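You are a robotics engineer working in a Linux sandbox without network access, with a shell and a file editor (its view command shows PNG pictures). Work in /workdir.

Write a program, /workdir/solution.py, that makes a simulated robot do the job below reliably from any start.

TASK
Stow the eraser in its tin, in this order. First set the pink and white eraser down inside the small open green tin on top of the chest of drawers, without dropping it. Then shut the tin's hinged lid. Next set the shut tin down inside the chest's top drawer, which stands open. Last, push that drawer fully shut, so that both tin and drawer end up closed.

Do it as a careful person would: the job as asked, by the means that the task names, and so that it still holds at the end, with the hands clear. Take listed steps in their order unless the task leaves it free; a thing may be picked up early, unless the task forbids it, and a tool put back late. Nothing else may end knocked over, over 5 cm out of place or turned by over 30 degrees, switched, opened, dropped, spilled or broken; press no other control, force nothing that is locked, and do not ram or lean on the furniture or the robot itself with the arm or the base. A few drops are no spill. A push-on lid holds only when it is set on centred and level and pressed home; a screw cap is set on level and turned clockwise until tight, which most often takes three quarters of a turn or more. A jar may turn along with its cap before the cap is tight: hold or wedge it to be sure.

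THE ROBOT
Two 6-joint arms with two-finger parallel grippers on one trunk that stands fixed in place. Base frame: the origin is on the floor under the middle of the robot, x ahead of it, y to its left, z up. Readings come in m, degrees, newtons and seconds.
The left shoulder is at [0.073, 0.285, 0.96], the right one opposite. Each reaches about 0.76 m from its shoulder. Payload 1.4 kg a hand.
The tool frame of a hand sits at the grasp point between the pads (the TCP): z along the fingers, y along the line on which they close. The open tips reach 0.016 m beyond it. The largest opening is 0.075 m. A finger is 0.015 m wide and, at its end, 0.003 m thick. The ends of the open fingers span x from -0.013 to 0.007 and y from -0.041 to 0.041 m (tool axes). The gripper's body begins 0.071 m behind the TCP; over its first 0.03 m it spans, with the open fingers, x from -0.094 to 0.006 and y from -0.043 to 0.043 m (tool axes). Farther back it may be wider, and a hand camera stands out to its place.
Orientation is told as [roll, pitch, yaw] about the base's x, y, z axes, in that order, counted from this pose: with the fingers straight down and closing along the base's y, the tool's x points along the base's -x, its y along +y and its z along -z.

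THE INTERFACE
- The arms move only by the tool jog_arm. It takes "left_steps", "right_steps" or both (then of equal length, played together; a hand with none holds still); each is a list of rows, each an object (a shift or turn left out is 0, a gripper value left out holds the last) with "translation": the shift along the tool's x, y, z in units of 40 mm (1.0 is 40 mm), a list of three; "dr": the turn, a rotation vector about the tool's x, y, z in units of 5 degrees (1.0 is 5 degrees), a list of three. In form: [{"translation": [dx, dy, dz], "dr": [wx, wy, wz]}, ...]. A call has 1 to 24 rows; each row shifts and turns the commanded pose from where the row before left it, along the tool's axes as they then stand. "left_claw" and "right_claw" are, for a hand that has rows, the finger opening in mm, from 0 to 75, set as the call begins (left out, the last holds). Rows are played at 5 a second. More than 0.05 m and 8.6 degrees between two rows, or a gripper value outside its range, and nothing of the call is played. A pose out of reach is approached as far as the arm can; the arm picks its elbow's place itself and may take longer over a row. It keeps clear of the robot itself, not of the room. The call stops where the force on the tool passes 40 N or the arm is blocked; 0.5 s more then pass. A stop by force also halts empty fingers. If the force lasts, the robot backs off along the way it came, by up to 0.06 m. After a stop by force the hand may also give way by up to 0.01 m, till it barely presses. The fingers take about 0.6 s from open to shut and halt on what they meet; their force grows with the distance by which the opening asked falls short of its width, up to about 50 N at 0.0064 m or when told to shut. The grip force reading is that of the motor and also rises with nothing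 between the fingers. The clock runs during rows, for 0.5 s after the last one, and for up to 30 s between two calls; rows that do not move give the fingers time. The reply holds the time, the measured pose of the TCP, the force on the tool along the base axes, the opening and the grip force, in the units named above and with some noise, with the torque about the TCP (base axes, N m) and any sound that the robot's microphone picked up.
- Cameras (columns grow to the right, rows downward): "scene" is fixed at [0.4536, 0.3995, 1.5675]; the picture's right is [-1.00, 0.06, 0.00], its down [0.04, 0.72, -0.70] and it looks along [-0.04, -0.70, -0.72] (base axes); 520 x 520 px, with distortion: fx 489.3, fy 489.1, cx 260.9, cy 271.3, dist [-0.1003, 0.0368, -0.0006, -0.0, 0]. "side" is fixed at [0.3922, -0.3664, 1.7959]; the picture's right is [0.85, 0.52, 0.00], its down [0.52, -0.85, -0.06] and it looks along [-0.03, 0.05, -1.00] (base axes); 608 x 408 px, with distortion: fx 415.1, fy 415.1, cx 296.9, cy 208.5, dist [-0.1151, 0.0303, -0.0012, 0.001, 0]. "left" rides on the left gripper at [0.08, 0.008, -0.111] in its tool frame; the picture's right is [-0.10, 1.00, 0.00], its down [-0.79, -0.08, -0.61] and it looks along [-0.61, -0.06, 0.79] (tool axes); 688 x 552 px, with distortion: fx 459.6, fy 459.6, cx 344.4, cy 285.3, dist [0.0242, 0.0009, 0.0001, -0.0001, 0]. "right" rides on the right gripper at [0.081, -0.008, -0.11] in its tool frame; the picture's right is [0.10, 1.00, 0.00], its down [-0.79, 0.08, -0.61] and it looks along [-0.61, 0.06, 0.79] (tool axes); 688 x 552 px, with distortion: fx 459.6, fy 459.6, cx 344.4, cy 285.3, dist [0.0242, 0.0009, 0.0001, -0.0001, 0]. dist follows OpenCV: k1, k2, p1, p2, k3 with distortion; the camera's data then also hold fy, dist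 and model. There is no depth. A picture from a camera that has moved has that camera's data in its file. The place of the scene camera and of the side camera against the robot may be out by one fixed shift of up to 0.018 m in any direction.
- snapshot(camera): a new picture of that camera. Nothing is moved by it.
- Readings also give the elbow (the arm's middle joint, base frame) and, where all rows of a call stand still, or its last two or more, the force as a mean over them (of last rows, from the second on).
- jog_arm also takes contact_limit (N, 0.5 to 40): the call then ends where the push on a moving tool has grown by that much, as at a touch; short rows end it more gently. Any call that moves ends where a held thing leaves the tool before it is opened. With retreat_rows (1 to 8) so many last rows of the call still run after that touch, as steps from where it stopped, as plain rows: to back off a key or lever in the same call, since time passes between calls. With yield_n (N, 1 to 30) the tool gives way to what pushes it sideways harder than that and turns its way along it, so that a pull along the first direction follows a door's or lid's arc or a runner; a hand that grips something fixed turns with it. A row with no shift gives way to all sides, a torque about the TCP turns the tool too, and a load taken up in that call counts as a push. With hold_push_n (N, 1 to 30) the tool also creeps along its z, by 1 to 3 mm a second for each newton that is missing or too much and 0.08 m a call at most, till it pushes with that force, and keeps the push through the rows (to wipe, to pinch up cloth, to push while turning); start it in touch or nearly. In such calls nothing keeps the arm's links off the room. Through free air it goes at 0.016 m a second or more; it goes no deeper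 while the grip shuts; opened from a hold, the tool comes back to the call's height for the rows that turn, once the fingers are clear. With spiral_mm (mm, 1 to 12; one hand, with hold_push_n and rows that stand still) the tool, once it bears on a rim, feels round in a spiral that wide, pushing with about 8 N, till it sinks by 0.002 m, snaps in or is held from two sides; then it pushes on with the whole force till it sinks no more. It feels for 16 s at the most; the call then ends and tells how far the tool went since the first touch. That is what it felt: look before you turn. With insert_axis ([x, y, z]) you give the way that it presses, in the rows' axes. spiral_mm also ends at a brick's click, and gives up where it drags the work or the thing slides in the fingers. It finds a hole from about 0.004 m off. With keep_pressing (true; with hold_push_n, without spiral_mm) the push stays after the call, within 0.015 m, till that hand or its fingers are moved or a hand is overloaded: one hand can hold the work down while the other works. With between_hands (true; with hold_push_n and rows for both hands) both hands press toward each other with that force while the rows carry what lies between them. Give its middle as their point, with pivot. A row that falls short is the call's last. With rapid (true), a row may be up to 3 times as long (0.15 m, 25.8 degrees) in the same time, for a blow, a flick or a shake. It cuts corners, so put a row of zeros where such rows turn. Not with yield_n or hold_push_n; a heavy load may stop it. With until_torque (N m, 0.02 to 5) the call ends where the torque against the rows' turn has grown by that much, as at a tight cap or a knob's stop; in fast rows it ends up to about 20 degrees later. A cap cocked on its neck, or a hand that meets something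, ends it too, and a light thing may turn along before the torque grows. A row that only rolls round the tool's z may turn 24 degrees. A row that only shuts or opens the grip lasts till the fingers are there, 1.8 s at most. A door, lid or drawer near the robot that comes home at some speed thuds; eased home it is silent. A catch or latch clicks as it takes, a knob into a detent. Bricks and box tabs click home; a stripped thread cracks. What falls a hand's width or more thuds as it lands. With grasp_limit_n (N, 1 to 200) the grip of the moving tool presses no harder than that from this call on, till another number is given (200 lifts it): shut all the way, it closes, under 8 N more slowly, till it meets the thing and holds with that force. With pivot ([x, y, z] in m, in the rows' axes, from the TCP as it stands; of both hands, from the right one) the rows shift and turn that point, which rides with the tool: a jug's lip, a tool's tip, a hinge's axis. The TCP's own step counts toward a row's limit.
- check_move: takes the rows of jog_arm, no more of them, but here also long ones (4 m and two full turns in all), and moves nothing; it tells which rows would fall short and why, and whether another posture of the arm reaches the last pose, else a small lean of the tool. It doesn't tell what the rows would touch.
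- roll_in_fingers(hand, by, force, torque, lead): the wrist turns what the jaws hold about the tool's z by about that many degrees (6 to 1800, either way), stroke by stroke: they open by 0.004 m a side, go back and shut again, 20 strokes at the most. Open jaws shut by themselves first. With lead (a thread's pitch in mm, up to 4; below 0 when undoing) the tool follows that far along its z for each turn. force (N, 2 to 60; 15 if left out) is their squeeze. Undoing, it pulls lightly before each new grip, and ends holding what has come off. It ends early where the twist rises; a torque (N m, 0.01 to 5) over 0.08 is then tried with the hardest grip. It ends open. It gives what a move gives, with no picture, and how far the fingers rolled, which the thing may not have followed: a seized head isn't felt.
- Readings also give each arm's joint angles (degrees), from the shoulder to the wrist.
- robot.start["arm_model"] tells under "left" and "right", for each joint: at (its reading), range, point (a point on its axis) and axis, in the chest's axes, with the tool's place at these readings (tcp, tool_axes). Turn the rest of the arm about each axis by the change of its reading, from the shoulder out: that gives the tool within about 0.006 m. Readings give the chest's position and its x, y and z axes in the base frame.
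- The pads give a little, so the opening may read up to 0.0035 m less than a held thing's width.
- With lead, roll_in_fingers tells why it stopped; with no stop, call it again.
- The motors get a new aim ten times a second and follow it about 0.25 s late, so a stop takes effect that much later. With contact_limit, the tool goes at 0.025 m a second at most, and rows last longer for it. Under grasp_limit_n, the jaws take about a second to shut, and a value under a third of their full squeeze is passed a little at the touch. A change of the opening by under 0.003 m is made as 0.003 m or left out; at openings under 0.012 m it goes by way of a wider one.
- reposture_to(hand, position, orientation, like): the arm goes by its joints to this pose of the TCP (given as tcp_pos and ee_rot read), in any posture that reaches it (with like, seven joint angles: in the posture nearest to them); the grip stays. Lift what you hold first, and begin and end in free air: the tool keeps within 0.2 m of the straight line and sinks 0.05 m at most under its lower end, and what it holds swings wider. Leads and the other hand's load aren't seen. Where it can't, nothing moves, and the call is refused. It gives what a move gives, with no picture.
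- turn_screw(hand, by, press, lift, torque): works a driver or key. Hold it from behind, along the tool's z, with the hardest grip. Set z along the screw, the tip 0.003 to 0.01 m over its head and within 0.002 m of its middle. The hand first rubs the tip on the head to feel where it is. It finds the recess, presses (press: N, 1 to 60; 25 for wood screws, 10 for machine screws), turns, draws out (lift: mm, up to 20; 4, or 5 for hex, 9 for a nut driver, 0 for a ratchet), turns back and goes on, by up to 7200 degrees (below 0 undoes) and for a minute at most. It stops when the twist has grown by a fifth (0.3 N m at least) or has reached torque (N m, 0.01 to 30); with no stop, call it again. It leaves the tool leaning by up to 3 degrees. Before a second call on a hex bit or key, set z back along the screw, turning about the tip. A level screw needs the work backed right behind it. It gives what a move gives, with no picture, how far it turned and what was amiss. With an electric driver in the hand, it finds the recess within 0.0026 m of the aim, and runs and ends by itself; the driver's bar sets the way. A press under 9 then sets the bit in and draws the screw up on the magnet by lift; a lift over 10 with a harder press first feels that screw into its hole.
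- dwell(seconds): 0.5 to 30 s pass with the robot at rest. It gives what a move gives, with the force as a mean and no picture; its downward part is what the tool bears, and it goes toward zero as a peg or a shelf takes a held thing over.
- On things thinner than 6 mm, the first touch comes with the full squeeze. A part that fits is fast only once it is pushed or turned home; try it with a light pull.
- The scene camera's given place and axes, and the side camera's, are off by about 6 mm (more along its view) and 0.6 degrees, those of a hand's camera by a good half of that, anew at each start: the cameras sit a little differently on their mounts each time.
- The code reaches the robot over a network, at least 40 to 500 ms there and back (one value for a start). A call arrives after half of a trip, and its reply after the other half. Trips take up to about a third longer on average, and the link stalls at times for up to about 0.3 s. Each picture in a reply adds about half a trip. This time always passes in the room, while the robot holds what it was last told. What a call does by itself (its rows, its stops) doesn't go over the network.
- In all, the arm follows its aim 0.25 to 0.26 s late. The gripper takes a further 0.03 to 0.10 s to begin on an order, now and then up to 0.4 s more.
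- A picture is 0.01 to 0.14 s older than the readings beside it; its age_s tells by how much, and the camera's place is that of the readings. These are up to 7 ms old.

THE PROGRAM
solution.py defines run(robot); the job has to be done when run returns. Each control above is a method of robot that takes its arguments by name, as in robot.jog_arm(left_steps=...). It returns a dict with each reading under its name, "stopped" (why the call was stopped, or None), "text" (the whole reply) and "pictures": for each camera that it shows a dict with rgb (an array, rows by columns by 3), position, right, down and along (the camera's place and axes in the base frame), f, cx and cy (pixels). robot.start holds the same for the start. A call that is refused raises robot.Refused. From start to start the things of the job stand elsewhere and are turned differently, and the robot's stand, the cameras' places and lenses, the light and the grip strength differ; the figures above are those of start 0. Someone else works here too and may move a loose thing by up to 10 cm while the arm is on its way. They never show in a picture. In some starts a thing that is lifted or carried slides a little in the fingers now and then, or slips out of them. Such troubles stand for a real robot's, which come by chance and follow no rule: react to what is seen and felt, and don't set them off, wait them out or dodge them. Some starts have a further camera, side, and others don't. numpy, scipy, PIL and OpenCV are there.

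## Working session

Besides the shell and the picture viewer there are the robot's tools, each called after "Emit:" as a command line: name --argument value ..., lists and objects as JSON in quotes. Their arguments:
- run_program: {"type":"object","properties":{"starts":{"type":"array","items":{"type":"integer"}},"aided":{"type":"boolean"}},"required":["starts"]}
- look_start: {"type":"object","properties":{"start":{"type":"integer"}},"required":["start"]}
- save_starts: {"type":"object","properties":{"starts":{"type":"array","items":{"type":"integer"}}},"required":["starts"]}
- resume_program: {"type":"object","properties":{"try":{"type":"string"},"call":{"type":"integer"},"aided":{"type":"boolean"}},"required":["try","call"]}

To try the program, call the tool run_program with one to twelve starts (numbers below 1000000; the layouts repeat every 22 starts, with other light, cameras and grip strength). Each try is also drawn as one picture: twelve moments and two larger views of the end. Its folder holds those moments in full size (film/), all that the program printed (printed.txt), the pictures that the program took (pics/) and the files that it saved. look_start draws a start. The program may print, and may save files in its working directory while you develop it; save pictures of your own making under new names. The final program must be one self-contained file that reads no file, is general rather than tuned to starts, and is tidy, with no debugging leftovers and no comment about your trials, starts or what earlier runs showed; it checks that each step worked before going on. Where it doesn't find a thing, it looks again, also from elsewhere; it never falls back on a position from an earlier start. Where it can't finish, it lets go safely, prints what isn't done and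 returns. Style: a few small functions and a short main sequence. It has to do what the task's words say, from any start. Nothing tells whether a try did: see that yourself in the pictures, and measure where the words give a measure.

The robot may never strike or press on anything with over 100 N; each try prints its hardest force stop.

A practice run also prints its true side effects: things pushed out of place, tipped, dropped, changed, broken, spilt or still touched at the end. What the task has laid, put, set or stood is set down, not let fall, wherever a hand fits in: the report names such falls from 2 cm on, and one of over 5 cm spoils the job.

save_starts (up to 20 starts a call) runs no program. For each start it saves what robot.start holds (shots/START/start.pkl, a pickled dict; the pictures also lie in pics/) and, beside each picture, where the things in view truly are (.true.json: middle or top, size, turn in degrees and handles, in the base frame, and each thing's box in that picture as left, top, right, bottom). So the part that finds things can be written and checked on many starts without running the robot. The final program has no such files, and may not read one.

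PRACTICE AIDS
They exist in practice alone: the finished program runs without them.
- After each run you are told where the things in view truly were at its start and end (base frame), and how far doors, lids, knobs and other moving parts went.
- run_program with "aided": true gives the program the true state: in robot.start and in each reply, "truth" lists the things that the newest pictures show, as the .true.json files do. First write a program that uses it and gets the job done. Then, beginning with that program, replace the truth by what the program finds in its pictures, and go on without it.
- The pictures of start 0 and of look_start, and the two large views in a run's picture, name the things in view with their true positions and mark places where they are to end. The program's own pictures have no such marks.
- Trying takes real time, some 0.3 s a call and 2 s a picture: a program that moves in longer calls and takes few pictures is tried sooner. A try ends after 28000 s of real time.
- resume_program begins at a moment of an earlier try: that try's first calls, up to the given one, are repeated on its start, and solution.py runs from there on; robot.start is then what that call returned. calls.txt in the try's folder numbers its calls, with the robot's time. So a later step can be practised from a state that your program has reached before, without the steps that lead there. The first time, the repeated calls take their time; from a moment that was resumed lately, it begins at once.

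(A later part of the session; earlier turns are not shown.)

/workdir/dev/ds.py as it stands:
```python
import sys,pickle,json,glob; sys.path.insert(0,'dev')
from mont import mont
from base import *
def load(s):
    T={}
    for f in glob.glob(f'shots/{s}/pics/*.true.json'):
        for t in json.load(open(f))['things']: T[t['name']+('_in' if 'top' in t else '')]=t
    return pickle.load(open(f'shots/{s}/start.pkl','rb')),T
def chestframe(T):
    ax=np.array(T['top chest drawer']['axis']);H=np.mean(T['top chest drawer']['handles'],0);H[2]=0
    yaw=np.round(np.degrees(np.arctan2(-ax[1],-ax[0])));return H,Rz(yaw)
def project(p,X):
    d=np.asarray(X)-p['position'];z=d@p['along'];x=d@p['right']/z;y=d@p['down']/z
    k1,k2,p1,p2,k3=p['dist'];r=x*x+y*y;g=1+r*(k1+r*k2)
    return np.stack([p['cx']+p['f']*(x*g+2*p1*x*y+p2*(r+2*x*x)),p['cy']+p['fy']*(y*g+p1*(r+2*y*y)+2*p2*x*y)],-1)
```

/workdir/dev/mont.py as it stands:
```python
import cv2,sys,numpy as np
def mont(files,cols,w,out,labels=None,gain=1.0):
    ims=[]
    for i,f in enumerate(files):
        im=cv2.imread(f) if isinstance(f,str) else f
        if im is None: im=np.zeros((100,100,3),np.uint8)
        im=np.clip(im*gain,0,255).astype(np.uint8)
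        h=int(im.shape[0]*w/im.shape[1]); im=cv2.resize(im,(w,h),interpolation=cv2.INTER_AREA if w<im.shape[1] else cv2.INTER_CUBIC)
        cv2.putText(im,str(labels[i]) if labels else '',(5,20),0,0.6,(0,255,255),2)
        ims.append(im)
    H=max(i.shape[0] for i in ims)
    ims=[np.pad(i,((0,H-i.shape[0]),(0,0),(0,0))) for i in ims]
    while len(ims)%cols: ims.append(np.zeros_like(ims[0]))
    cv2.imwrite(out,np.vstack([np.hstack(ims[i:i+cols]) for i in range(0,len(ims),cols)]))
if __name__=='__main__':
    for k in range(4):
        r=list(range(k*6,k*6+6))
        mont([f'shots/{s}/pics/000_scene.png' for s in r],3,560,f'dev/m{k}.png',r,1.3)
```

```bash
cd /workdir; cat src/e_arm.py src/f_job.py
```

```text
# ---------------------------------------------------------------- moving the arm

class Stuck(Exception):
    """A step cannot be done."""


class Arm:
    """Drives one arm through joint angles, making up for the friction in its joints."""

    FRICTION = np.array([0.17, 0.5, 0.27, 0.2, 0.2, 0.25])

    def __init__(self, robot, hand):
        self.robot, self.hand = robot, hand
        self.read(robot.start)
        self.aim, self.claw = self.tool, 75
        self.way, self.bias = np.zeros(6), np.zeros(6)
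        self.mount = inv(self.tool) @ Picture(hand, robot.start["pictures"][hand]).frame

    def read(self, reply):
        self.tool = pose(*reply[self.hand + "_tcp_pos"], *reply[self.hand + "_ee_rot"]) @ DOWN
        self.q = joints_for(self.hand, self.tool)
        self.width = reply[self.hand + "_gripper_width"]
        self.force = np.array(reply[self.hand + "_ft_force"])

    def jog(self, rows, **options):
        """Play the rows; tells whether they ran to their end."""
        for first in range(0, len(rows), 24):
            steps = {self.hand + "_steps": rows[first:first + 24], self.hand + "_claw": self.claw}
            reply = self.robot.jog_arm(**steps, **options)
            self.read(reply)
            if reply["stopped"]:
                self.aim = self.tool
                return False
        return True

    def follow(self, waypoints, speed=0.15, touching=False):
        """Go through these joint readings. In free air, learn from how far short of the last one the arm rests."""
        rows, last = [], self.q
        for q in between(self.hand, [self.q] + list(waypoints), speed / 5):
            self.way = np.where(np.abs(q - last) > 0.04, np.sign(q - last), self.way)
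            aim = links(self.hand, q + self.bias + self.way * self.FRICTION)[-1]
            shift, turn = step_between(self.aim, aim)
            rows.append({"translation": (shift / 0.04).tolist(), "dr": (turn / 5).tolist()})
            self.aim, last = aim, q
        arrived = self.jog(rows + [{}])
        if arrived and not touching:
            self.bias += (last - self.q).clip(-0.7, 0.7)
        return arrived

    def grip(self, width, **options):
        self.claw = 1000 * width
        self.jog([{}] * 6, **options)


def between(hand, waypoints, step):
    """Joint angles along straight joint moves, with the tool going at most about this far from one to the next."""
    path = []
    for a, b in zip(waypoints, waypoints[1:]):
        tools = [links(hand, q)[-1] for q in np.linspace(a, b, 5)]
        shift, turn = np.linalg.norm([step_between(*pair) for pair in zip(tools, tools[1:])], axis=2).max(axis=0)
        count = math.ceil(4 * max(shift / step, turn / min(6.5, 300 * step), 0.01))
        path += list(np.linspace(a, b, count + 1)[1:])
    return path


# ---------------------------------------------------------------- planning

PLATFORM = Box((-0.06, 0.17), (-0.42, 0.42), (0.84, 0.9))
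COLUMN = Box((-0.07, 0.07), (-0.07, 0.07), (0, 1.6), 0.07)
TIN_WALLS = [Box((-0.04, 0.04), (0.0225, 0.0275), (0, 0.026)), Box((-0.04, 0.04), (-0.0275, -0.0225), (0, 0.026)),
             Box((0.035, 0.04), (-0.025, 0.025), (0, 0.026)), Box((-0.04, -0.035), (-0.025, 0.025), (0, 0.026))]


def hand_spheres(width):
    """Spheres (x, y, z, radius) that cover the hand with a little to spare, in the tool frame."""
    z, back, front, thickness = np.array(FINGER[::-1]).T
    spheres = [(x, side * (width / 2 + y), level, np.interp(level, (-0.07, -0.01), (0.003, 0)))
               for level in np.linspace(-0.07, FINGER_TIP, 15) for side in (-1, 1)
               for x in np.linspace(np.interp(level, z, back), np.interp(level, z, front), 7)
               for y in (0, np.interp(level, z, thickness))]
    spheres += [(x, y, level, 0.013) for x in np.linspace(-0.09, -0.003, 6) for y in np.linspace(-0.033, 0.033, 5)
                for level in (-0.07, -0.095)]
    spheres += [(-0.044, 0, level, 0.036) for level in np.linspace(-0.19, -0.11, 4)]
    spheres += [(x, 0, -0.118, 0.016) for x in (0.01, 0.035, 0.06)] + [(0.085, 0, -0.118, 0.034)]
    return np.array(spheres)


class Planner:
    """Checks poses of the tool, given in the chest's frame, for reach and for room."""

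    def __init__(self, scene, width, without=(), hollow=False):
        self.hand, self.chest = scene.arm.hand, scene.frame("chest")
        self.offsets = scene["joints"][:6].copy()
        self.spheres = hand_spheres(width)
        drawer = pose(-scene["chest"][6])
        self.boxes = [(np.eye(4), CHEST_TOP, 0), (inv(self.chest), PLATFORM, 0.02), (inv(self.chest), COLUMN, 0.02)]
        if "drawer" not in without:
            self.boxes += [(drawer, box, 0.002) for box in [DRAWER_FRONT] + DRAWER_WALLS]
        for name in scene.known & set(SHAPES) - {scene.held, "eraser", *without}:
            self.boxes += [(frame, box, 0 if name == "tin" else 0.012) for frame, box in parts(name, scene[name])
                           if not (hollow and box is TIN)]
        if hollow:
            self.boxes += [(scene.frame("tin"), wall, 0) for wall in TIN_WALLS]
        self.load = np.zeros((0, 4))
        if scene.held:
            points = np.vstack([carry(DOWN @ frame, box.points[::4]) for frame, box in bulk(scene.held, scene[scene.held])])
            self.load = np.c_[points, np.zeros(len(points))]

    def joints(self, tool, margin=3):
        """Joint readings that bring the tool there, or None."""
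        q = joints_for(self.hand, self.chest @ tool)
        if q is not None and np.all(np.abs(q - self.offsets - JOINT_RANGE.mean(axis=0)) < np.ptp(JOINT_RANGE, axis=0) / 2 - margin):
            return q - self.offsets

    def room(self, path, loaded=False):
        """The least distance between the arm and the things around it along these joint readings."""
        spheres = np.vstack([self.spheres, self.load]) if loaded else self.spheres
        centres, radii = [], []
        for q in path:
            _, elbow, forearm, wrist, tool = (inv(self.chest) @ link for link in links(self.hand, q + self.offsets))
            centres += [carry(tool, spheres[:, :3]), np.linspace(elbow[:3, 3], forearm[:3, 3], 5),
                        carry(forearm, [(-0.05, 0, WRIST), (-0.08, 0, WRIST)])]
            radii += [spheres[:, 3], [0.045] * 5, [0.038] * 2]
        centres, radii = np.vstack(centres), np.concatenate(radii)
        return min((box.distance(carry(inv(frame), centres)) - radii).min() - margin for frame, box, margin in self.boxes)

    def choose(self, options, wanted=0.003):
        """Of (cost, tool poses, ...) options, the cheapest one in reach, counting lack of room as a cost; or None."""
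        best = (math.inf, None)
        for option in sorted(options, key=lambda option: option[0]):
            if option[0] >= best[0]:
                break
            path = [self.joints(tool, 5) for tool in option[1]]
            if all(q is not None for q in path):
                room = self.room(path)
                cost = option[0] + 5000 * max(wanted - room, 0)
                if room > -0.001 and cost < best[0]:
                    best = cost, option
        return best[1] and (best[0], *best[1][1:])

    def leaned(self, tool, angle):
        """The pose with the fingers swung this far away from the shoulder."""
        x, y, _ = tool[:3, 3] - (inv(self.chest) @ SHOULDER[self.hand])[:3, 3]
        outward = pose(*tool[:3, 3], yaw=math.degrees(math.atan2(y, x)))
        return outward @ pose(pitch=-angle) @ inv(outward) @ tool

    def raised(self, tool, height):
        """The pose lifted to at least this height, leaning as little as its reach allows."""
        lifted = pose(z=max(height - tool[2, 3], 0)) @ tool
        leaning = (self.leaned(lifted, angle) for angle in sorted(range(-30, 50, 2), key=abs))
        return next((option for option in leaning if self.joints(option, 4) is not None), tool)

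    def route(self, q, tool, goal):
        """Waypoints from the present readings and pose to the goal, no higher than is needed to clear everything."""
        end = self.joints(goal, 1)
        if end is None:
            raise Stuck("a pose is out of reach")
        enough, routes = min(self.room([q, end], True) - 0.001, 0.015), []
        for height in (-1, 0.04, 0.06, 0.08, 0.11, 0.14, 0.17):
            above = [self.joints(self.raised(at, height), 0) for at in (tool, goal) if at[2, 3] < height]
            waypoints = [via for via in above if via is not None] + [end]
            routes.append((self.room(between(self.hand, [q] + waypoints, 0.015), True), waypoints))
            if routes[-1][0] > enough:
                break
        room, waypoints = max(routes, key=lambda route: route[0])
        if room < min(enough, 0) - 0.004:
            raise Stuck("the way is blocked")
        return waypoints


# ---------------------------------------------------------------- the job

HOVER = 0.13
TRIES = 4


def up(tool, height):
    return pose(z=height) @ tool


def grip_pose(frame, width, ahead, tip_height, yaw, pitch, roll):
    """The tool across a thing, its TCP `ahead` of the thing's middle and its lowest fingertip at a height."""
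    turn = pose(yaw=yaw) @ pose(roll=roll) @ pose(pitch=pitch) @ DOWN
    tips = carry(turn, np.vstack([finger_corners(side, width, FINGER[:2]) for side in (-1, 1)]))
    pad = carry(turn, (-ahead, 0, FINGER_TIP - 0.006))
    return frame @ pose(-pad[0], -pad[1], tip_height - tips[:, 2].min()) @ turn


class Job:
    """The robot, what it knows, and the moves that the steps share."""

    def __init__(self, robot):
        self.robot, self.scene, self.arm = robot, Scene(), None
        self.fixed = [camera for camera in ("scene", "side") if camera in robot.start["pictures"]]
        self.looks = 0

    def picture(self, camera):
        return Picture(camera, self.robot.snapshot(camera=camera)["pictures"][camera])

    def survey(self):
        for camera in self.fixed:
            self.scene.update(self.picture(camera))

    def look(self):
        """Take in a picture of the hand's camera; tells what was where it was expected."""
        self.looks += 1
        self.last = self.picture(self.arm.hand)
        self.scene.update(self.last, chest=self.looks > 2)
        return self.scene.steady

    def planner(self, width=None, **options):
        return Planner(self.scene, self.arm.width if width is None else width, **options)

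    def travel(self, goal, speed=0.15, **options):
        waypoints = self.planner(**options).route(self.arm.q, self.scene.tool(), goal)
        return self.arm.follow(waypoints, speed)

    def slide(self, *goals, speed=0.05, touching=False):
        """Move the tool straight from goal to goal."""
        planner, tools = self.planner(), [self.scene.tool(), *goals]
        waypoints = []
        for a, b in zip(tools, tools[1:]):
            count = math.ceil(np.linalg.norm(b[:3, 3] - a[:3, 3]) / 0.02)
            waypoints += [planner.joints(pose(*(a[:3, 3] - b[:3, 3]) * k / count) @ b, 1) for k in range(count - 1, -1, -1)]
        return self.arm.follow([q for q in waypoints if q is not None], speed, touching)

    def look_at(self, point, turn):
        """Look down on a point, with the hand turned about this far from the way the arm points."""
        planner = self.planner()
        x, y, _ = point - (inv(planner.chest) @ SHOULDER[self.arm.hand])[:3, 3]
        options = []
        for extra, back, lean in itertools.product(range(-60, 61, 20), (0, 0.03, 0.07, 0.1), range(0, 50, 6)):
            tool = pose(*point[:2], HOVER, yaw=math.degrees(math.atan2(y, x)) + turn + extra) @ pose(-back) @ DOWN
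            tool = planner.leaned(tool, lean)
            tool[:2, 3] -= tool[:2, 2] * HOVER / -tool[2, 2]
            options.append((abs(extra) / 3 + 200 * back + lean, [tool]))
        best = planner.choose(options, 0.01)
        if best:
            self.travel(best[1][0])
        return self.look() if best else set()

    def find(self, name, views=1):
        """Look at a thing from one side after another until enough pictures agree with what came before."""
        sweep = itertools.cycle([(0.13, -0.25, 0), (0.13, -0.05, 0), (0.3, -0.25, 0)])
        for turn in (0, 70, -70, 35, -35, 90, -90, 0, 60, -60):
            point = self.scene[name][:3] if name in self.scene.known else np.array(next(sweep))
            views -= name in self.look_at(point, turn)
            if views == 0:
                return
            if name not in self.scene.seen:
                self.scene.known.discard(name)
                self.survey()
        raise Stuck(f"the {name} is not to be seen")

    def grasp(self, name, plan, opening, size):
        """Pick a thing up by the plan, which gives the tool's pose in the thing's frame; tells whether it is held."""
        scene, arm = self.scene, self.arm
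        grip = plan()
        for height in (HOVER, 0.07):
            self.travel(self.planner().raised(scene.frame(name) @ grip, height))
            if name not in self.look():
                return False
            if height == HOVER:
                arm.grip(opening)
        goal = scene.frame(name) @ grip
        self.travel(up(goal, 0.025), 0.06)
        for height in (0.008, 0):
            if not self.slide(up(goal, height), speed=0.04):
                return False
        arm.grip(0, grasp_limit_n=25)
        if abs(arm.width - size) > 0.005:
            arm.grip(opening)
            self.slide(up(goal, 0.04))
            return False
        x, _, z, _, pitch, yaw = unpose(inv(scene.tool() @ DOWN) @ scene.frame(name))
        scene.reset(name, [x, 0, z, 0, pitch, 180 * round(yaw / 180), 0], [0.0015, 0.0007, 0.0015, 1.5, 2, 1])
        scene.held = name
        return self.slide(up(goal, 0.025))

    def release(self, opening):
        scene = self.scene
        x, y, z, _, _, yaw = unpose(scene.tool() @ DOWN @ scene.frame(scene.held))
        self.arm.grip(opening)
        scene.reset(scene.held, [x, y, z, 0, 0, yaw, 0], [0.003, 0.003, 0.002, 0, 0, 4])
        scene.held = None

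    def resting(self, tool, floor):
        """The pose moved up or down until the held thing just touches a floor."""
        name = self.scene.held
        lowest = min(carry(tool @ DOWN @ frame, box.points)[:, 2].min() for frame, box in bulk(name, self.scene[name]))
        return up(tool, floor - lowest)


def start(job):
    """Find the chest and the things on it, choose the nearer arm and swing the other out of its way."""
    robot, scene = job.robot, job.scene
    pictures = [Picture(camera, robot.start["pictures"][camera]) for camera in job.fixed]
    score, chest = find_chest(pictures[0], pictures[0].frame)
    if score < 70:
        raise Stuck("the chest is not to be seen")
    scene.reset("chest", chest, [0.02, 0.03, 0, 0, 0, 2, 0.02])
    for picture in pictures:
        scene.update(picture)
    places = carry(scene.frame("chest"), [scene[name][:3] if name in scene.known else (0.1, 0, 0) for name in MOVED])
    hands = sorted(SHOULDER, key=lambda hand: np.linalg.norm(places - SHOULDER[hand][:3, 3], axis=1).max())
    job.arm = scene.arm = Arm(robot, hands[0])
    idle = Arm(robot, hands[1])
    if idle.q[0] * idle.tool[1, 3] < 0 or abs(idle.tool[1, 3]) < 0.25:
        idle.follow([idle.q * [0, 1, 1, 1, 1, 0]])
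    job.find("tin", views=3)


def places_in_tin(job, pitch):
    """Options for the tool over the tin's floor, for an eraser gripped with this pitch."""
    tin = job.scene.frame("tin")
    options = []
    for yaw, extra, roll, aside in itertools.product((0, 180), (0, -5, 5, -10, 10), range(-24, 25, 6), (0, -0.003)):
        tool = grip_pose(tin @ pose(y=aside), 0.028, 0.006, TIN_FLOOR + 0.003, yaw, pitch + extra, roll)
        options.append((2 * abs(extra) + abs(roll) - 500 * aside, [tool, up(tool, 0.04)], yaw, pitch + extra, roll, aside))
    return job.planner(0.028, hollow=True).choose(options, 0.002)


def plan_eraser_grip(job):
    frame, options = job.scene.frame("eraser"), []
    for pitch in range(-40, 41, 5):
        place = places_in_tin(job, pitch)
        for yaw, roll in itertools.product((0, 180), range(-24, 25, 4)):
            tool = grip_pose(frame, 0.045, 0.006, 0.003, yaw, pitch, roll)
            if place:
                options.append((place[0] + abs(pitch) / 3 + 1.5 * abs(roll), [tool, up(tool, 0.025)]))
    best = job.planner(0.045).choose(options)
    if not best:
        raise Stuck("the eraser cannot be reached")
    return inv(frame) @ best[1][0]


def stow_eraser(job):
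    scene = job.scene
    for _ in range(TRIES):
        job.arm.grip(0.075)
        job.find("eraser")
        if not job.grasp("eraser", lambda: plan_eraser_grip(job), 0.045, 0.024):
            continue
        job.look()
        grip_pitch = -scene["eraser"][4] * math.cos(math.radians(scene["eraser"][5]))
        _, _, yaw, pitch, roll, aside = places_in_tin(job, grip_pitch)

        def goal():
            turn = scene.frame("tin") @ pose(y=aside, yaw=yaw) @ pose(roll=roll) @ pose(pitch=pitch)
            middle = carry(turn @ scene.frame("eraser"), ERASER.centre)
            return job.resting(pose(*(carry(scene.frame("tin"), (0, aside, 0)) - middle)) @ turn @ DOWN, TIN_FLOOR)

        for height in (0.1, 0.07):
            job.travel(job.planner().raised(goal(), height), 0.1)
            job.look()
        job.travel(up(goal(), 0.035), 0.06)
        job.slide(up(goal(), 0.01), speed=0.04)
        job.slide(up(goal(), -0.001), speed=0.02, touching=True)
        job.look()
        job.release(0.029)
        job.slide(up(scene.tool(), 0.04))
        job.travel(job.planner().raised(scene.tool(), HOVER))
        job.look()
        return
    raise Stuck("the eraser could not be picked up")


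def lid_path(scene, turn):
    """Poses of the shut fingers: down behind the lid, round the hinge and onto the shut lid."""
    hinge = scene.frame("tin") @ HINGE
    tips = [(0.036, 0.065), (0.036, 0.034)] + [(0.04 * math.cos(a), 0.04 * math.sin(a)) for a in np.radians(np.linspace(60, 168, 8))]
    return [hinge @ pose(0, y, z) @ turn @ pose(z=-FINGER_TIP) for y, z in tips]


def shut_lid(job):
    scene, arm = job.scene, job.arm
    arm.grip(0)
    planner, options = job.planner(0), []
    for yaw, lean in itertools.product(range(0, 360, 30), range(0, 40, 6)):
        turn = inv(scene.frame("tin")) @ planner.leaned(scene.frame("tin") @ pose(yaw=yaw) @ DOWN, lean)
        path = lid_path(scene, turn)
        if job.planner(0).room([q for q in [planner.joints(path[1])] if q is not None] or [arm.q]) > 0.003:
            options.append((lean + abs(wrap(yaw, 180)) / 6, path, turn))
    _, path, turn = job.planner(0, without=["tin"]).choose(options)
    job.travel(path[0])
    job.look()
    path = lid_path(scene, turn)
    job.slide(path[1])
    for k in (3, 5, 7, 9):
        job.slide(*path[k - 1:k + 1], speed=0.04, touching=True)
        job.picture("scene")
    job.slide(up(path[-1], -0.005), speed=0.02, touching=True)
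    job.picture("scene")
    job.slide(up(path[-1], 0.04))
    scene.reset("tin", np.r_[scene["tin"][:6], 0], [0.003, 0.003, 0, 0, 0, 3, 10])
    arm.grip(0.075)
    job.find("tin", 2)


def places_in_drawer(job, pitch):
    gap = (DRAWER_WALLS[0].points[:, 0].max() - job.scene["chest"][6]) / 2
    options = []
    for y, yaw, extra, roll in itertools.product(np.arange(-0.25, 0.01, 0.05), (90, -90), (0, -4, 4, -8, 8), (0, -4, 4, -8, 8)):
        tool = grip_pose(pose(gap, y, DRAWER_FLOOR), 0.058, 0.006, 0.008, yaw, pitch + extra, roll)
        options.append((20 * abs(y + 0.12) + 2 * abs(extra) + 2 * abs(roll), [up(tool, z) for z in (0, 0.04, 0.08, 0.12, 0.16)]))
    return job.planner(0.058, without=["tin"]).choose(options, 0.008)


def plan_tin_grip(job):
    frame, options = job.scene.frame("tin"), []
    for pitch in range(-40, 41, 5):
        place = places_in_drawer(job, pitch)
        for yaw, roll in itertools.product((0, 180), range(-16, 17, 4)):
            tool = grip_pose(frame, 0.06, 0.006, 0.008, yaw, pitch, roll)
            if place:
                options.append((place[0] + abs(pitch) / 3 + 2 * abs(roll), [tool, up(tool, 0.03)]))
    best = job.planner(0.075).choose(options)
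    if not best:
        raise Stuck("the tin cannot be reached")
    return inv(frame) @ best[1][0]


def stow_tin(job):
    scene = job.scene
    for _ in range(TRIES):
        if not job.grasp("tin", lambda: plan_tin_grip(job), 0.075, 0.049):
            job.find("tin")
            continue
        job.look()
        _, path = places_in_drawer(job, -scene["tin"][4] * math.cos(math.radians(scene["tin"][5])))
        goal = job.resting(path[0], DRAWER_FLOOR)
        job.travel(up(goal, 0.16), 0.1)
        job.look()
        job.slide(up(goal, 0.08))
        job.look()
        job.slide(up(goal, 0.012))
        job.slide(up(job.resting(goal, DRAWER_FLOOR), -0.002), speed=0.02, touching=True)
        job.picture("scene")
        job.release(0.058)
        job.slide(up(goal, 0.04), up(goal, 0.17), speed=0.08)
        job.look()
        return
    raise Stuck("the tin could not be picked up")


def shut_drawer(job):
    scene, arm = job.scene, job.arm
    arm.grip(0)
    face, opening = DRAWER_FRONT.points[:, 0].min(), scene["chest"][6]
    options = []
    for y, yaw, tilt, spin in itertools.product(np.arange(-0.12, 0.13, 0.04), range(-45, 46, 15), range(40, 91, 10), range(0, 360, 30)):
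        turn = pose(y=y, z=-0.075, yaw=yaw) @ pose(pitch=-tilt) @ pose(yaw=spin) @ DOWN @ pose(z=-FINGER_TIP)
        options.append((50 * abs(y) + abs(yaw) / 5 + abs(tilt - 70) / 5,
                        [pose(face - x) @ turn for x in np.linspace(opening + 0.03, -0.015, 5)], turn))
    _, path, turn = job.planner(0, without=["drawer"]).choose(options, 0.015)
    job.travel(path[0])
    job.look()
    for x in (opening + 0.01, opening - 0.03, 0.05, 0.015, 0.005, 0, -0.005, -0.01):
        job.slide(pose(face - x) @ turn, speed=0.04, touching=x < opening)
    job.picture("scene")
    job.slide(pose(face - 0.06) @ turn)


def run(robot):
    job = Job(robot)
    try:
        for step in (start, stow_eraser, shut_lid, stow_tin, shut_drawer):
            step(job)
    except Stuck as reason:
        print("Not done:", reason)
```

```bash
cd /workdir; cat dev/hook.py; cat dev/t_plan.py; cat dev/ov.py; cat dev/lay.py; ls dev runs
```

```text
# ======== DEV HOOKS
import pickle as _pk, time as _t, traceback as _tb, sys as _sys
np.set_printoptions(precision=1, suppress=True, linewidth=220)
_F = open('log.txt', 'w'); _N = [0]; _J = [None]; _REC = []; _TR = {}
def _log(*a): print(*a, file=_F, flush=True)
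def _where(): return '>'.join(f.name for f in _tb.extract_stack()[:-2] if f.filename == _tb.extract_stack()[-1].filename and not f.name.startswith('_') and f.name not in ('run', '<module>'))
def _draw(S, p, z=1):
    im = np.clip(p.rgb[..., ::-1] * 1.4 * (0.7 + 0.3 * p.clear[..., None]), 0, 255).astype(np.uint8)
    names = [n for n in SHAPES if n in S.known and not (n == S.held and p.camera in ROW)]; F = S.frames(p, S.mean, names)
    for n in names:
        for f, (_, b) in zip(F[n], parts(n, S[n])):
            L = carry(f, b.points)
            if L[:, 2].min() > .03: cv2.polylines(im, [cv2.convexHull(np.int32(p.pixels(L) * 8))], True, (255, 255, 0) if n in MOVED else (255, 0, 255), 1, cv2.LINE_AA, 3)
    for n, (part, pts, inw, found) in getattr(S, 'debug', {}).items():
        for b in found: cv2.circle(im, tuple(np.int32(b * 8)), 8, (0, 0, 255), -1, cv2.LINE_AA, 3)
    return im
def _fmt(v): return '[%.1f %.1f %.1f|%.1f %.1f %.1f|%.1f]' % (*(v[:3] * 1e3), *v[3:])
_upd = Scene.update
def _update(self, p, *a, **k):
    self.debug = {}; self.fit = {}; self.costs = []; t = _t.time(); r = _upd(self, p, *a, **k); _N[0] += 1
    cv2.imwrite('o%02d.jpg' % _N[0], _draw(self, p))
    _log('PIC', _N[0], p.camera, _where(), '%.1fs' % (_t.time() - t), 'seen', sorted(self.seen), 'steady', sorted(self.steady), self.costs, ' '.join(f'{n[0]}{v[1]}/{v[0]}' for n, v in self.fit.items()), ' '.join(f'{n[0]}{v:.2f}' for n, v in self.scores.items()))
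    _log('     tin', _fmt(self['tin']), 'er', _fmt(self['eraser']), 'open %.4f' % self['chest'][6], 'dq', self['joints'][:6], 'mt', self['mount'][:3] * 1e3, 'vw', self['view'][:3] * 1e3)
    return r
Scene.update = _update
_fol = Arm.follow
def _follow(self, w, *a, **k):
    r = _fol(self, w, *a, **k); S = _J[0].scene
    if len(w) and S.arm is self:
        C = inv(S.frame('chest')); e = (C @ self.tool)[:3, 3] - (C @ links(self.hand, w[-1])[-1])[:3, 3]; T = S.tool()
        _log('MOV', _where(), 't%.0f' % self.clock, 'ok' if r else 'STOP', 'at', T[:3, 3] * 1e3, unpose(T @ DOWN)[3:], 'err', e * 1e3, 'F', C[:3, :3] @ self.force, 'w %.1f' % (self.width * 1e3), 'q', self.q.round(), 'b', self.bias)
    return r
Arm.follow = _follow
_rd = Arm.read
def _read(self, r):
    _rd(self, r); self.clock = r['clock']
    if r.get('stopped'): _log('   STOPPED', r['stopped'])
    for l in r.get('text', '').split('\n'):
        if any(k in l.lower() for k in ('sound', 'heard', 'click', 'thud', 'short')): _log('   TEXT', l[:200])
Arm.read = _read
_gr = Arm.grip
def _grip(self, *a, **k):
    r = _gr(self, *a, **k); _log('GRIP', _where(), a, 'w %.1f' % (self.width * 1e3)); return r
Arm.grip = _grip
_ji = Job.__init__
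def _jinit(self, robot): _J[0] = self; _ji(self, robot)
Job.__init__ = _jinit
class _Robot:
    def __init__(s, r): s._r = r; s.start = r.start; s.Refused = r.Refused; _REC.append(('start', {}, r.start))
    def __getattr__(s, n):
        def f(**k):
            r = getattr(s._r, n)(**k); _REC.append((n, k, r)); S = _J[0].scene
            if n == 'snapshot' and 'truth' in r and 'chest' in S.known:
                tr = r['truth']; tr = tr.get('things', tr) if isinstance(tr, dict) else tr
                _log('  TRUE', *[f"{t['name']}: {t.get('centre')} yaw {t.get('yaw')} tilt {t.get('tilt')};" if 'now' not in t else f"{t['name']}: {t['now']};" for t in tr if 'top' not in t and 'towel' not in t['name']])
            return r
        return f
_run = run
def run(robot):
    try: _run(_Robot(robot))
    except Exception: _log(_tb.format_exc()); print(_tb.format_exc()[-600:])
    finally: _pk.dump(_REC, open('rec.pkl', 'wb'))
import sys,time; sys.path.insert(0,'dev')
import ds; from sol import *
np.set_printoptions(precision=0,suppress=True,linewidth=200)
class Rb:
    def __init__(s,d):s.start=d
    def jog_arm(s,**k):raise Stuck('jog')
for s in range(int(sys.argv[1]),int(sys.argv[2])):
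    d,T=ds.load(s);H,R=ds.chestframe(T);org=H+R@[.182,0,.8];yaw=np.degrees(np.arctan2(R[1,0],R[0,0]))
    job=Job(Rb(d));S=job.scene;S.reset('chest',np.r_[org,0,0,yaw,.17],[]);job.arm=S.arm=Arm(job.robot,'left' if yaw>10 else 'right')
    for n,k in(('tin','mint tin'),('eraser','eraser')):S.reset(n,np.r_[((T[k]['centre']-org)@R)[:2],0,0,0,T[k]['yaw']-yaw,105*(n=='tin')],[])
    S.reset('mug',[.342,-.29,0,0,0,200,0],[]);S.reset('stapler',[.342,-.12,0,0,0,10,0],[]);out=f'{s:2d} q0 {job.arm.q} L {Arm(job.robot,"left").q}'
    for n,f in(('eraser',plan_eraser_grip),('tin',plan_tin_grip)):
        t=time.time()
        if n=='tin':S['tin'][6]=0
        try:
            g=f(job);u=unpose(g@DOWN);out+=f' | {n} {u[3:]} q {job.planner().joints(S.frame(n)@g)}'
            pl=(places_in_tin if n=='eraser' else places_in_drawer)(job,round(np.degrees(np.arcsin((g@DOWN)[2,0]*-1))));out+=f' place {pl[0]:.0f} {pl[2:] if n=="eraser" else np.r_[pl[1][0][1,3]*100,unpose(pl[1][0]@DOWN)[3:]]}'
        except Stuck as e:out+=' | '+str(e)
        out+=f' {time.time()-t:.0f}s'
    print(out,flush=True)
import sys; sys.path.insert(0,'dev')
from mont import mont
r=sys.argv[1];ids=[]
for a in sys.argv[2:]:
    ids+=list(range(int(a.split('-')[0]),int(a.split('-')[-1])+1))
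import glob;r=sorted(glob.glob(f'runs/{r}'))[-1]
mont([f'{r}/o{i:02d}.jpg' for i in ids],min(4,len(ids)),440 if len(ids)>2 else 688,'dev/m0.png',ids)
from ds import *
for s in range(22):
    d,T=load(s);H,R=chestframe(T)
    f=lambda p:(np.array(p)-H)@R
    er=T['eraser'];ti=T['mint tin'];cy=round(np.degrees(np.arctan2(R[1,0],R[0,0])))
    print(s,'yaw',cy,'H',H[:2].round(2),'rb',f(BASE['right'])[:2].round(2),'lb',f(BASE['left'])[:2].round(2),'tin',f(ti['centre'])[:2].round(3),ti['yaw']-cy,'er',f(er['centre'])[:2].round(3),er['yaw']-cy, 'dR %.2f %.2f dL %.2f %.2f'%tuple(np.linalg.norm(np.array(o['centre'])[:2]-BASE[h][:2]) for h in('right','left') for o in(ti,er)),'d %.3f'%np.linalg.norm(np.array(er['centre'])[:2]-ti['centre'][:2]), T['top chest drawer']['now'])
dev:
base.py
crops.py
dbg.py
ds.py
fing.py
fing2.py
fing3.py
fit.py
gt.pkl
gt.py
gt2.pkl
gt2.py
hook.py
k1.py
lag.py
lay.py
m0.png
m1.png
m2.png
m3.png
mk.sh
mont.py
ov.py
rect.py
sol.py
summ.py
t_chest.py
t_fixed.py
t_hand.py
t_plan.py

runs:
003_start14
004_start0
005_start0
006_start0
006_start3
006_start7
006_start9
007_start3
```

View /workdir/start0/pics/000_side.png

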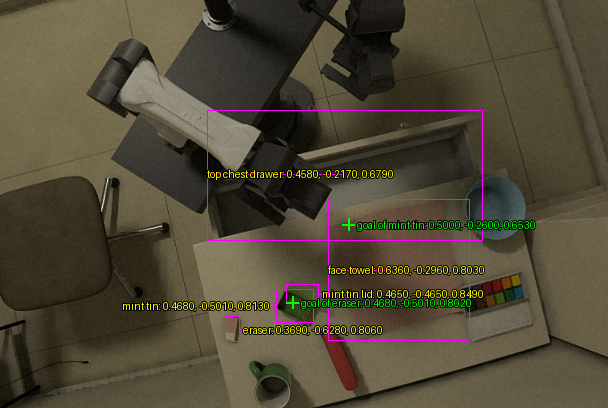

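```bash
cd /workdir; export OMP_NUM_THREADS=1 OPENBLAS_NUM_THREADS=1; python dev/lay.py 2>/dev/null || (cd dev; python lay.py); ls runs/007_start3; cat dev/ds.py
```

```text
0 yaw -45 H [ 0.34 -0.1 ] rb [-0.05 -0.34] lb [-0.48  0.08] tin [ 0.379 -0.193] 49.0 er [ 0.399 -0.353] 158.0 dR 0.45 0.45 dL 0.90 0.98 d 0.161 0.17
1 yaw 0 H [ 0.31 -0.03] rb [-0.25 -0.27] lb [-0.25  0.33] tin [ 0.227 -0.21 ] 166.0 er [ 0.316 -0.315] -56.0 dR 0.48 0.56 dL 0.72 0.86 d 0.138 0.17
2 yaw -45 H [ 0.34 -0.17] rb [-0.1  -0.29] lb [-0.53  0.13] tin [ 0.336 -0.205] 26.0 er [ 0.403 -0.359] 216.0 dR 0.45 0.51 dL 0.93 1.05 d 0.168 0.17
3 yaw -45 H [ 0.41 -0.03] rb [-0.05 -0.44] lb [-0.48 -0.02] tin [ 0.259 -0.2  ] 186.0 er [ 0.32  -0.323] 125.0 dR 0.39 0.39 dL 0.76 0.85 d 0.137 0.17
4 yaw -45 H [ 0.41 -0.1 ] rb [-0.1  -0.39] lb [-0.53  0.03] tin [ 0.356 -0.115] 5.0 er [ 0.31 -0.23] 61.0 dR 0.53 0.44 dL 0.89 0.88 d 0.124 0.17
5 yaw -45 H [ 0.27 -0.17] rb [-0.05 -0.24] lb [-0.48  0.18] tin [ 0.213 -0.26 ] 115.0 er [ 0.363 -0.354] -37.0 dR 0.27 0.43 dL 0.82 1.00 d 0.177 0.17
6 yaw -45 H [ 0.41 -0.17] rb [-0.15 -0.34] lb [-0.58  0.08] tin [ 0.318 -0.199] 174.0 er [ 0.302 -0.377] 29.0 dR 0.49 0.45 dL 0.94 0.99 d 0.178 0.17
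7 yaw 0 H [ 0.31 -0.03] rb [-0.25 -0.27] lb [-0.25  0.33] tin [ 0.211 -0.202] -3.0 er [ 0.315 -0.298] -126.0 dR 0.46 0.56 dL 0.70 0.84 d 0.142 0.17
8 yaw 0 H [ 0.31 -0.03] rb [-0.25 -0.27] lb [-0.25  0.33] tin [ 0.227 -0.113] 163.0 er [ 0.233 -0.227] 49.0 dR 0.50 0.48 dL 0.65 0.73 d 0.114 0.17
9 yaw -45 H [ 0.34 -0.1 ] rb [-0.05 -0.34] lb [-0.48  0.08] tin [ 0.249 -0.143] -71.0 er [ 0.34  -0.373] -55.0 dR 0.36 0.39 dL 0.76 0.93 d 0.247 0.17
10 yaw 0 H [ 0.31 -0.03] rb [-0.25 -0.27] lb [-0.25  0.33] tin [ 0.242 -0.171] 10.0 er [ 0.219 -0.349] 107.0 dR 0.50 0.47 dL 0.70 0.82 d 0.179 0.17
11 yaw -45 H [ 0.34 -0.17] rb [-0.1  -0.29] lb [-0.53  0.13] tin [ 0.334 -0.121] 209.0 er [ 0.286 -0.366] -102.0 dR 0.47 0.39 dL 0.90 0.95 d 0.249 0.17
12 yaw -45 H [ 0.41 -0.17] rb [-0.15 -0.34] lb [-0.58  0.08] tin [ 0.294 -0.141] -33.0 er [ 0.388 -0.19 ] 113.0 dR 0.49 0.56 dL 0.90 1.00 d 0.106 0.17
13 yaw -45 H [ 0.34 -0.24] rb [-0.15 -0.24] lb [-0.58  0.18] tin [ 0.344 -0.187] 130.0 er [ 0.248 -0.24 ] 88.0 dR 0.50 0.40 dL 0.99 0.93 d 0.110 0.17
14 yaw 45 H [0.38 0.05] rb [-0.48 -0.02] lb [-0.05  0.4 ] tin [ 0.37  -0.151] 23.0 er [ 0.334 -0.323] -56.0 dR 0.86 0.86 dL 0.69 0.82 d 0.176 0.17
15 yaw 0 H [ 0.31 -0.03] rb [-0.25 -0.27] lb [-0.25  0.33] tin [ 0.213 -0.154] 163.0 er [ 0.216 -0.349] 88.0 dR 0.47 0.47 dL 0.67 0.82 d 0.195 0.17
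16 yaw -45 H [ 0.34 -0.1 ] rb [-0.05 -0.34] lb [-0.48  0.08] tin [ 0.318 -0.156] 109.0 er [ 0.407 -0.263] 10.0 dR 0.41 0.46 dL 0.83 0.95 d 0.140 0.17
17 yaw 0 H [ 0.31 -0.03] rb [-0.25 -0.27] lb [-0.25  0.33] tin [ 0.239 -0.126] 10.0 er [ 0.228 -0.363] 107.0 dR 0.51 0.48 dL 0.67 0.84 d 0.237 0.17
18 yaw -45 H [ 0.34 -0.17] rb [-0.1  -0.29] lb [-0.53  0.13] tin [ 0.251 -0.19 ] -63.0 er [ 0.212 -0.297] 120.0 dR 0.37 0.31 dL 0.84 0.85 d 0.115 0.17
19 yaw -45 H [ 0.34 -0.1 ] rb [-0.05 -0.34] lb [-0.48  0.08] tin [ 0.266 -0.183] -68.0 er [ 0.413 -0.29 ] 65.0 dR 0.35 0.47 dL 0.79 0.96 d 0.181 0.17
20 yaw -45 H [ 0.41 -0.24] rb [-0.2  -0.29] lb [-0.63  0.13] tin [ 0.29  -0.178] 94.0 er [ 0.249 -0.336] -51.0 dR 0.50 0.45 dL 0.97 0.99 d 0.163 0.17
21 yaw 45 H [ 0.45 -0.02] rb [-0.48  0.08] lb [-0.05  0.5 ] tin [ 0.239 -0.188] 9.0 er [ 0.306 -0.255] 10.0 dR 0.76 0.85 dL 0.75 0.84 d 0.095 0.17
calls.txt
film
film.png
log.txt
o01.jpg
o02.jpg
o03.jpg
o04.jpg
o05.jpg
o06.jpg
o07.jpg
o08.jpg
o09.jpg
o10.jpg
o11.jpg
o12.jpg
o13.jpg
o14.jpg
o15.jpg
o16.jpg
o17.jpg
o18.jpg
o19.jpg
o20.jpg
o21.jpg
o22.jpg
o23.jpg
o24.jpg
pics
printed.txt
rec.pkl
solution.py
import sys,pickle,json,glob; sys.path.insert(0,'dev')
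from mont import mont
from base import *
def load(s):
    T={}
    for f in glob.glob(f'shots/{s}/pics/*.true.json'):
        for t in json.load(open(f))['things']: T[t['name']+('_in' if 'top' in t else '')]=t
    return pickle.load(open(f'shots/{s}/start.pkl','rb')),T
def chestframe(T):
    ax=np.array(T['top chest drawer']['axis']);H=np.mean(T['top chest drawer']['handles'],0);H[2]=0
    yaw=np.round(np.degrees(np.arctan2(-ax[1],-ax[0])));return H,Rz(yaw)
def project(p,X):
    d=np.asarray(X)-p['position'];z=d@p['along'];x=d@p['right']/z;y=d@p['down']/z
    k1,k2,p1,p2,k3=p['dist'];r=x*x+y*y;g=1+r*(k1+r*k2)
    return np.stack([p['cx']+p['f']*(x*g+2*p1*x*y+p2*(r+2*x*x)),p['cy']+p['fy']*(y*g+p1*(r+2*y*y)+2*p2*x*y)],-1)
```

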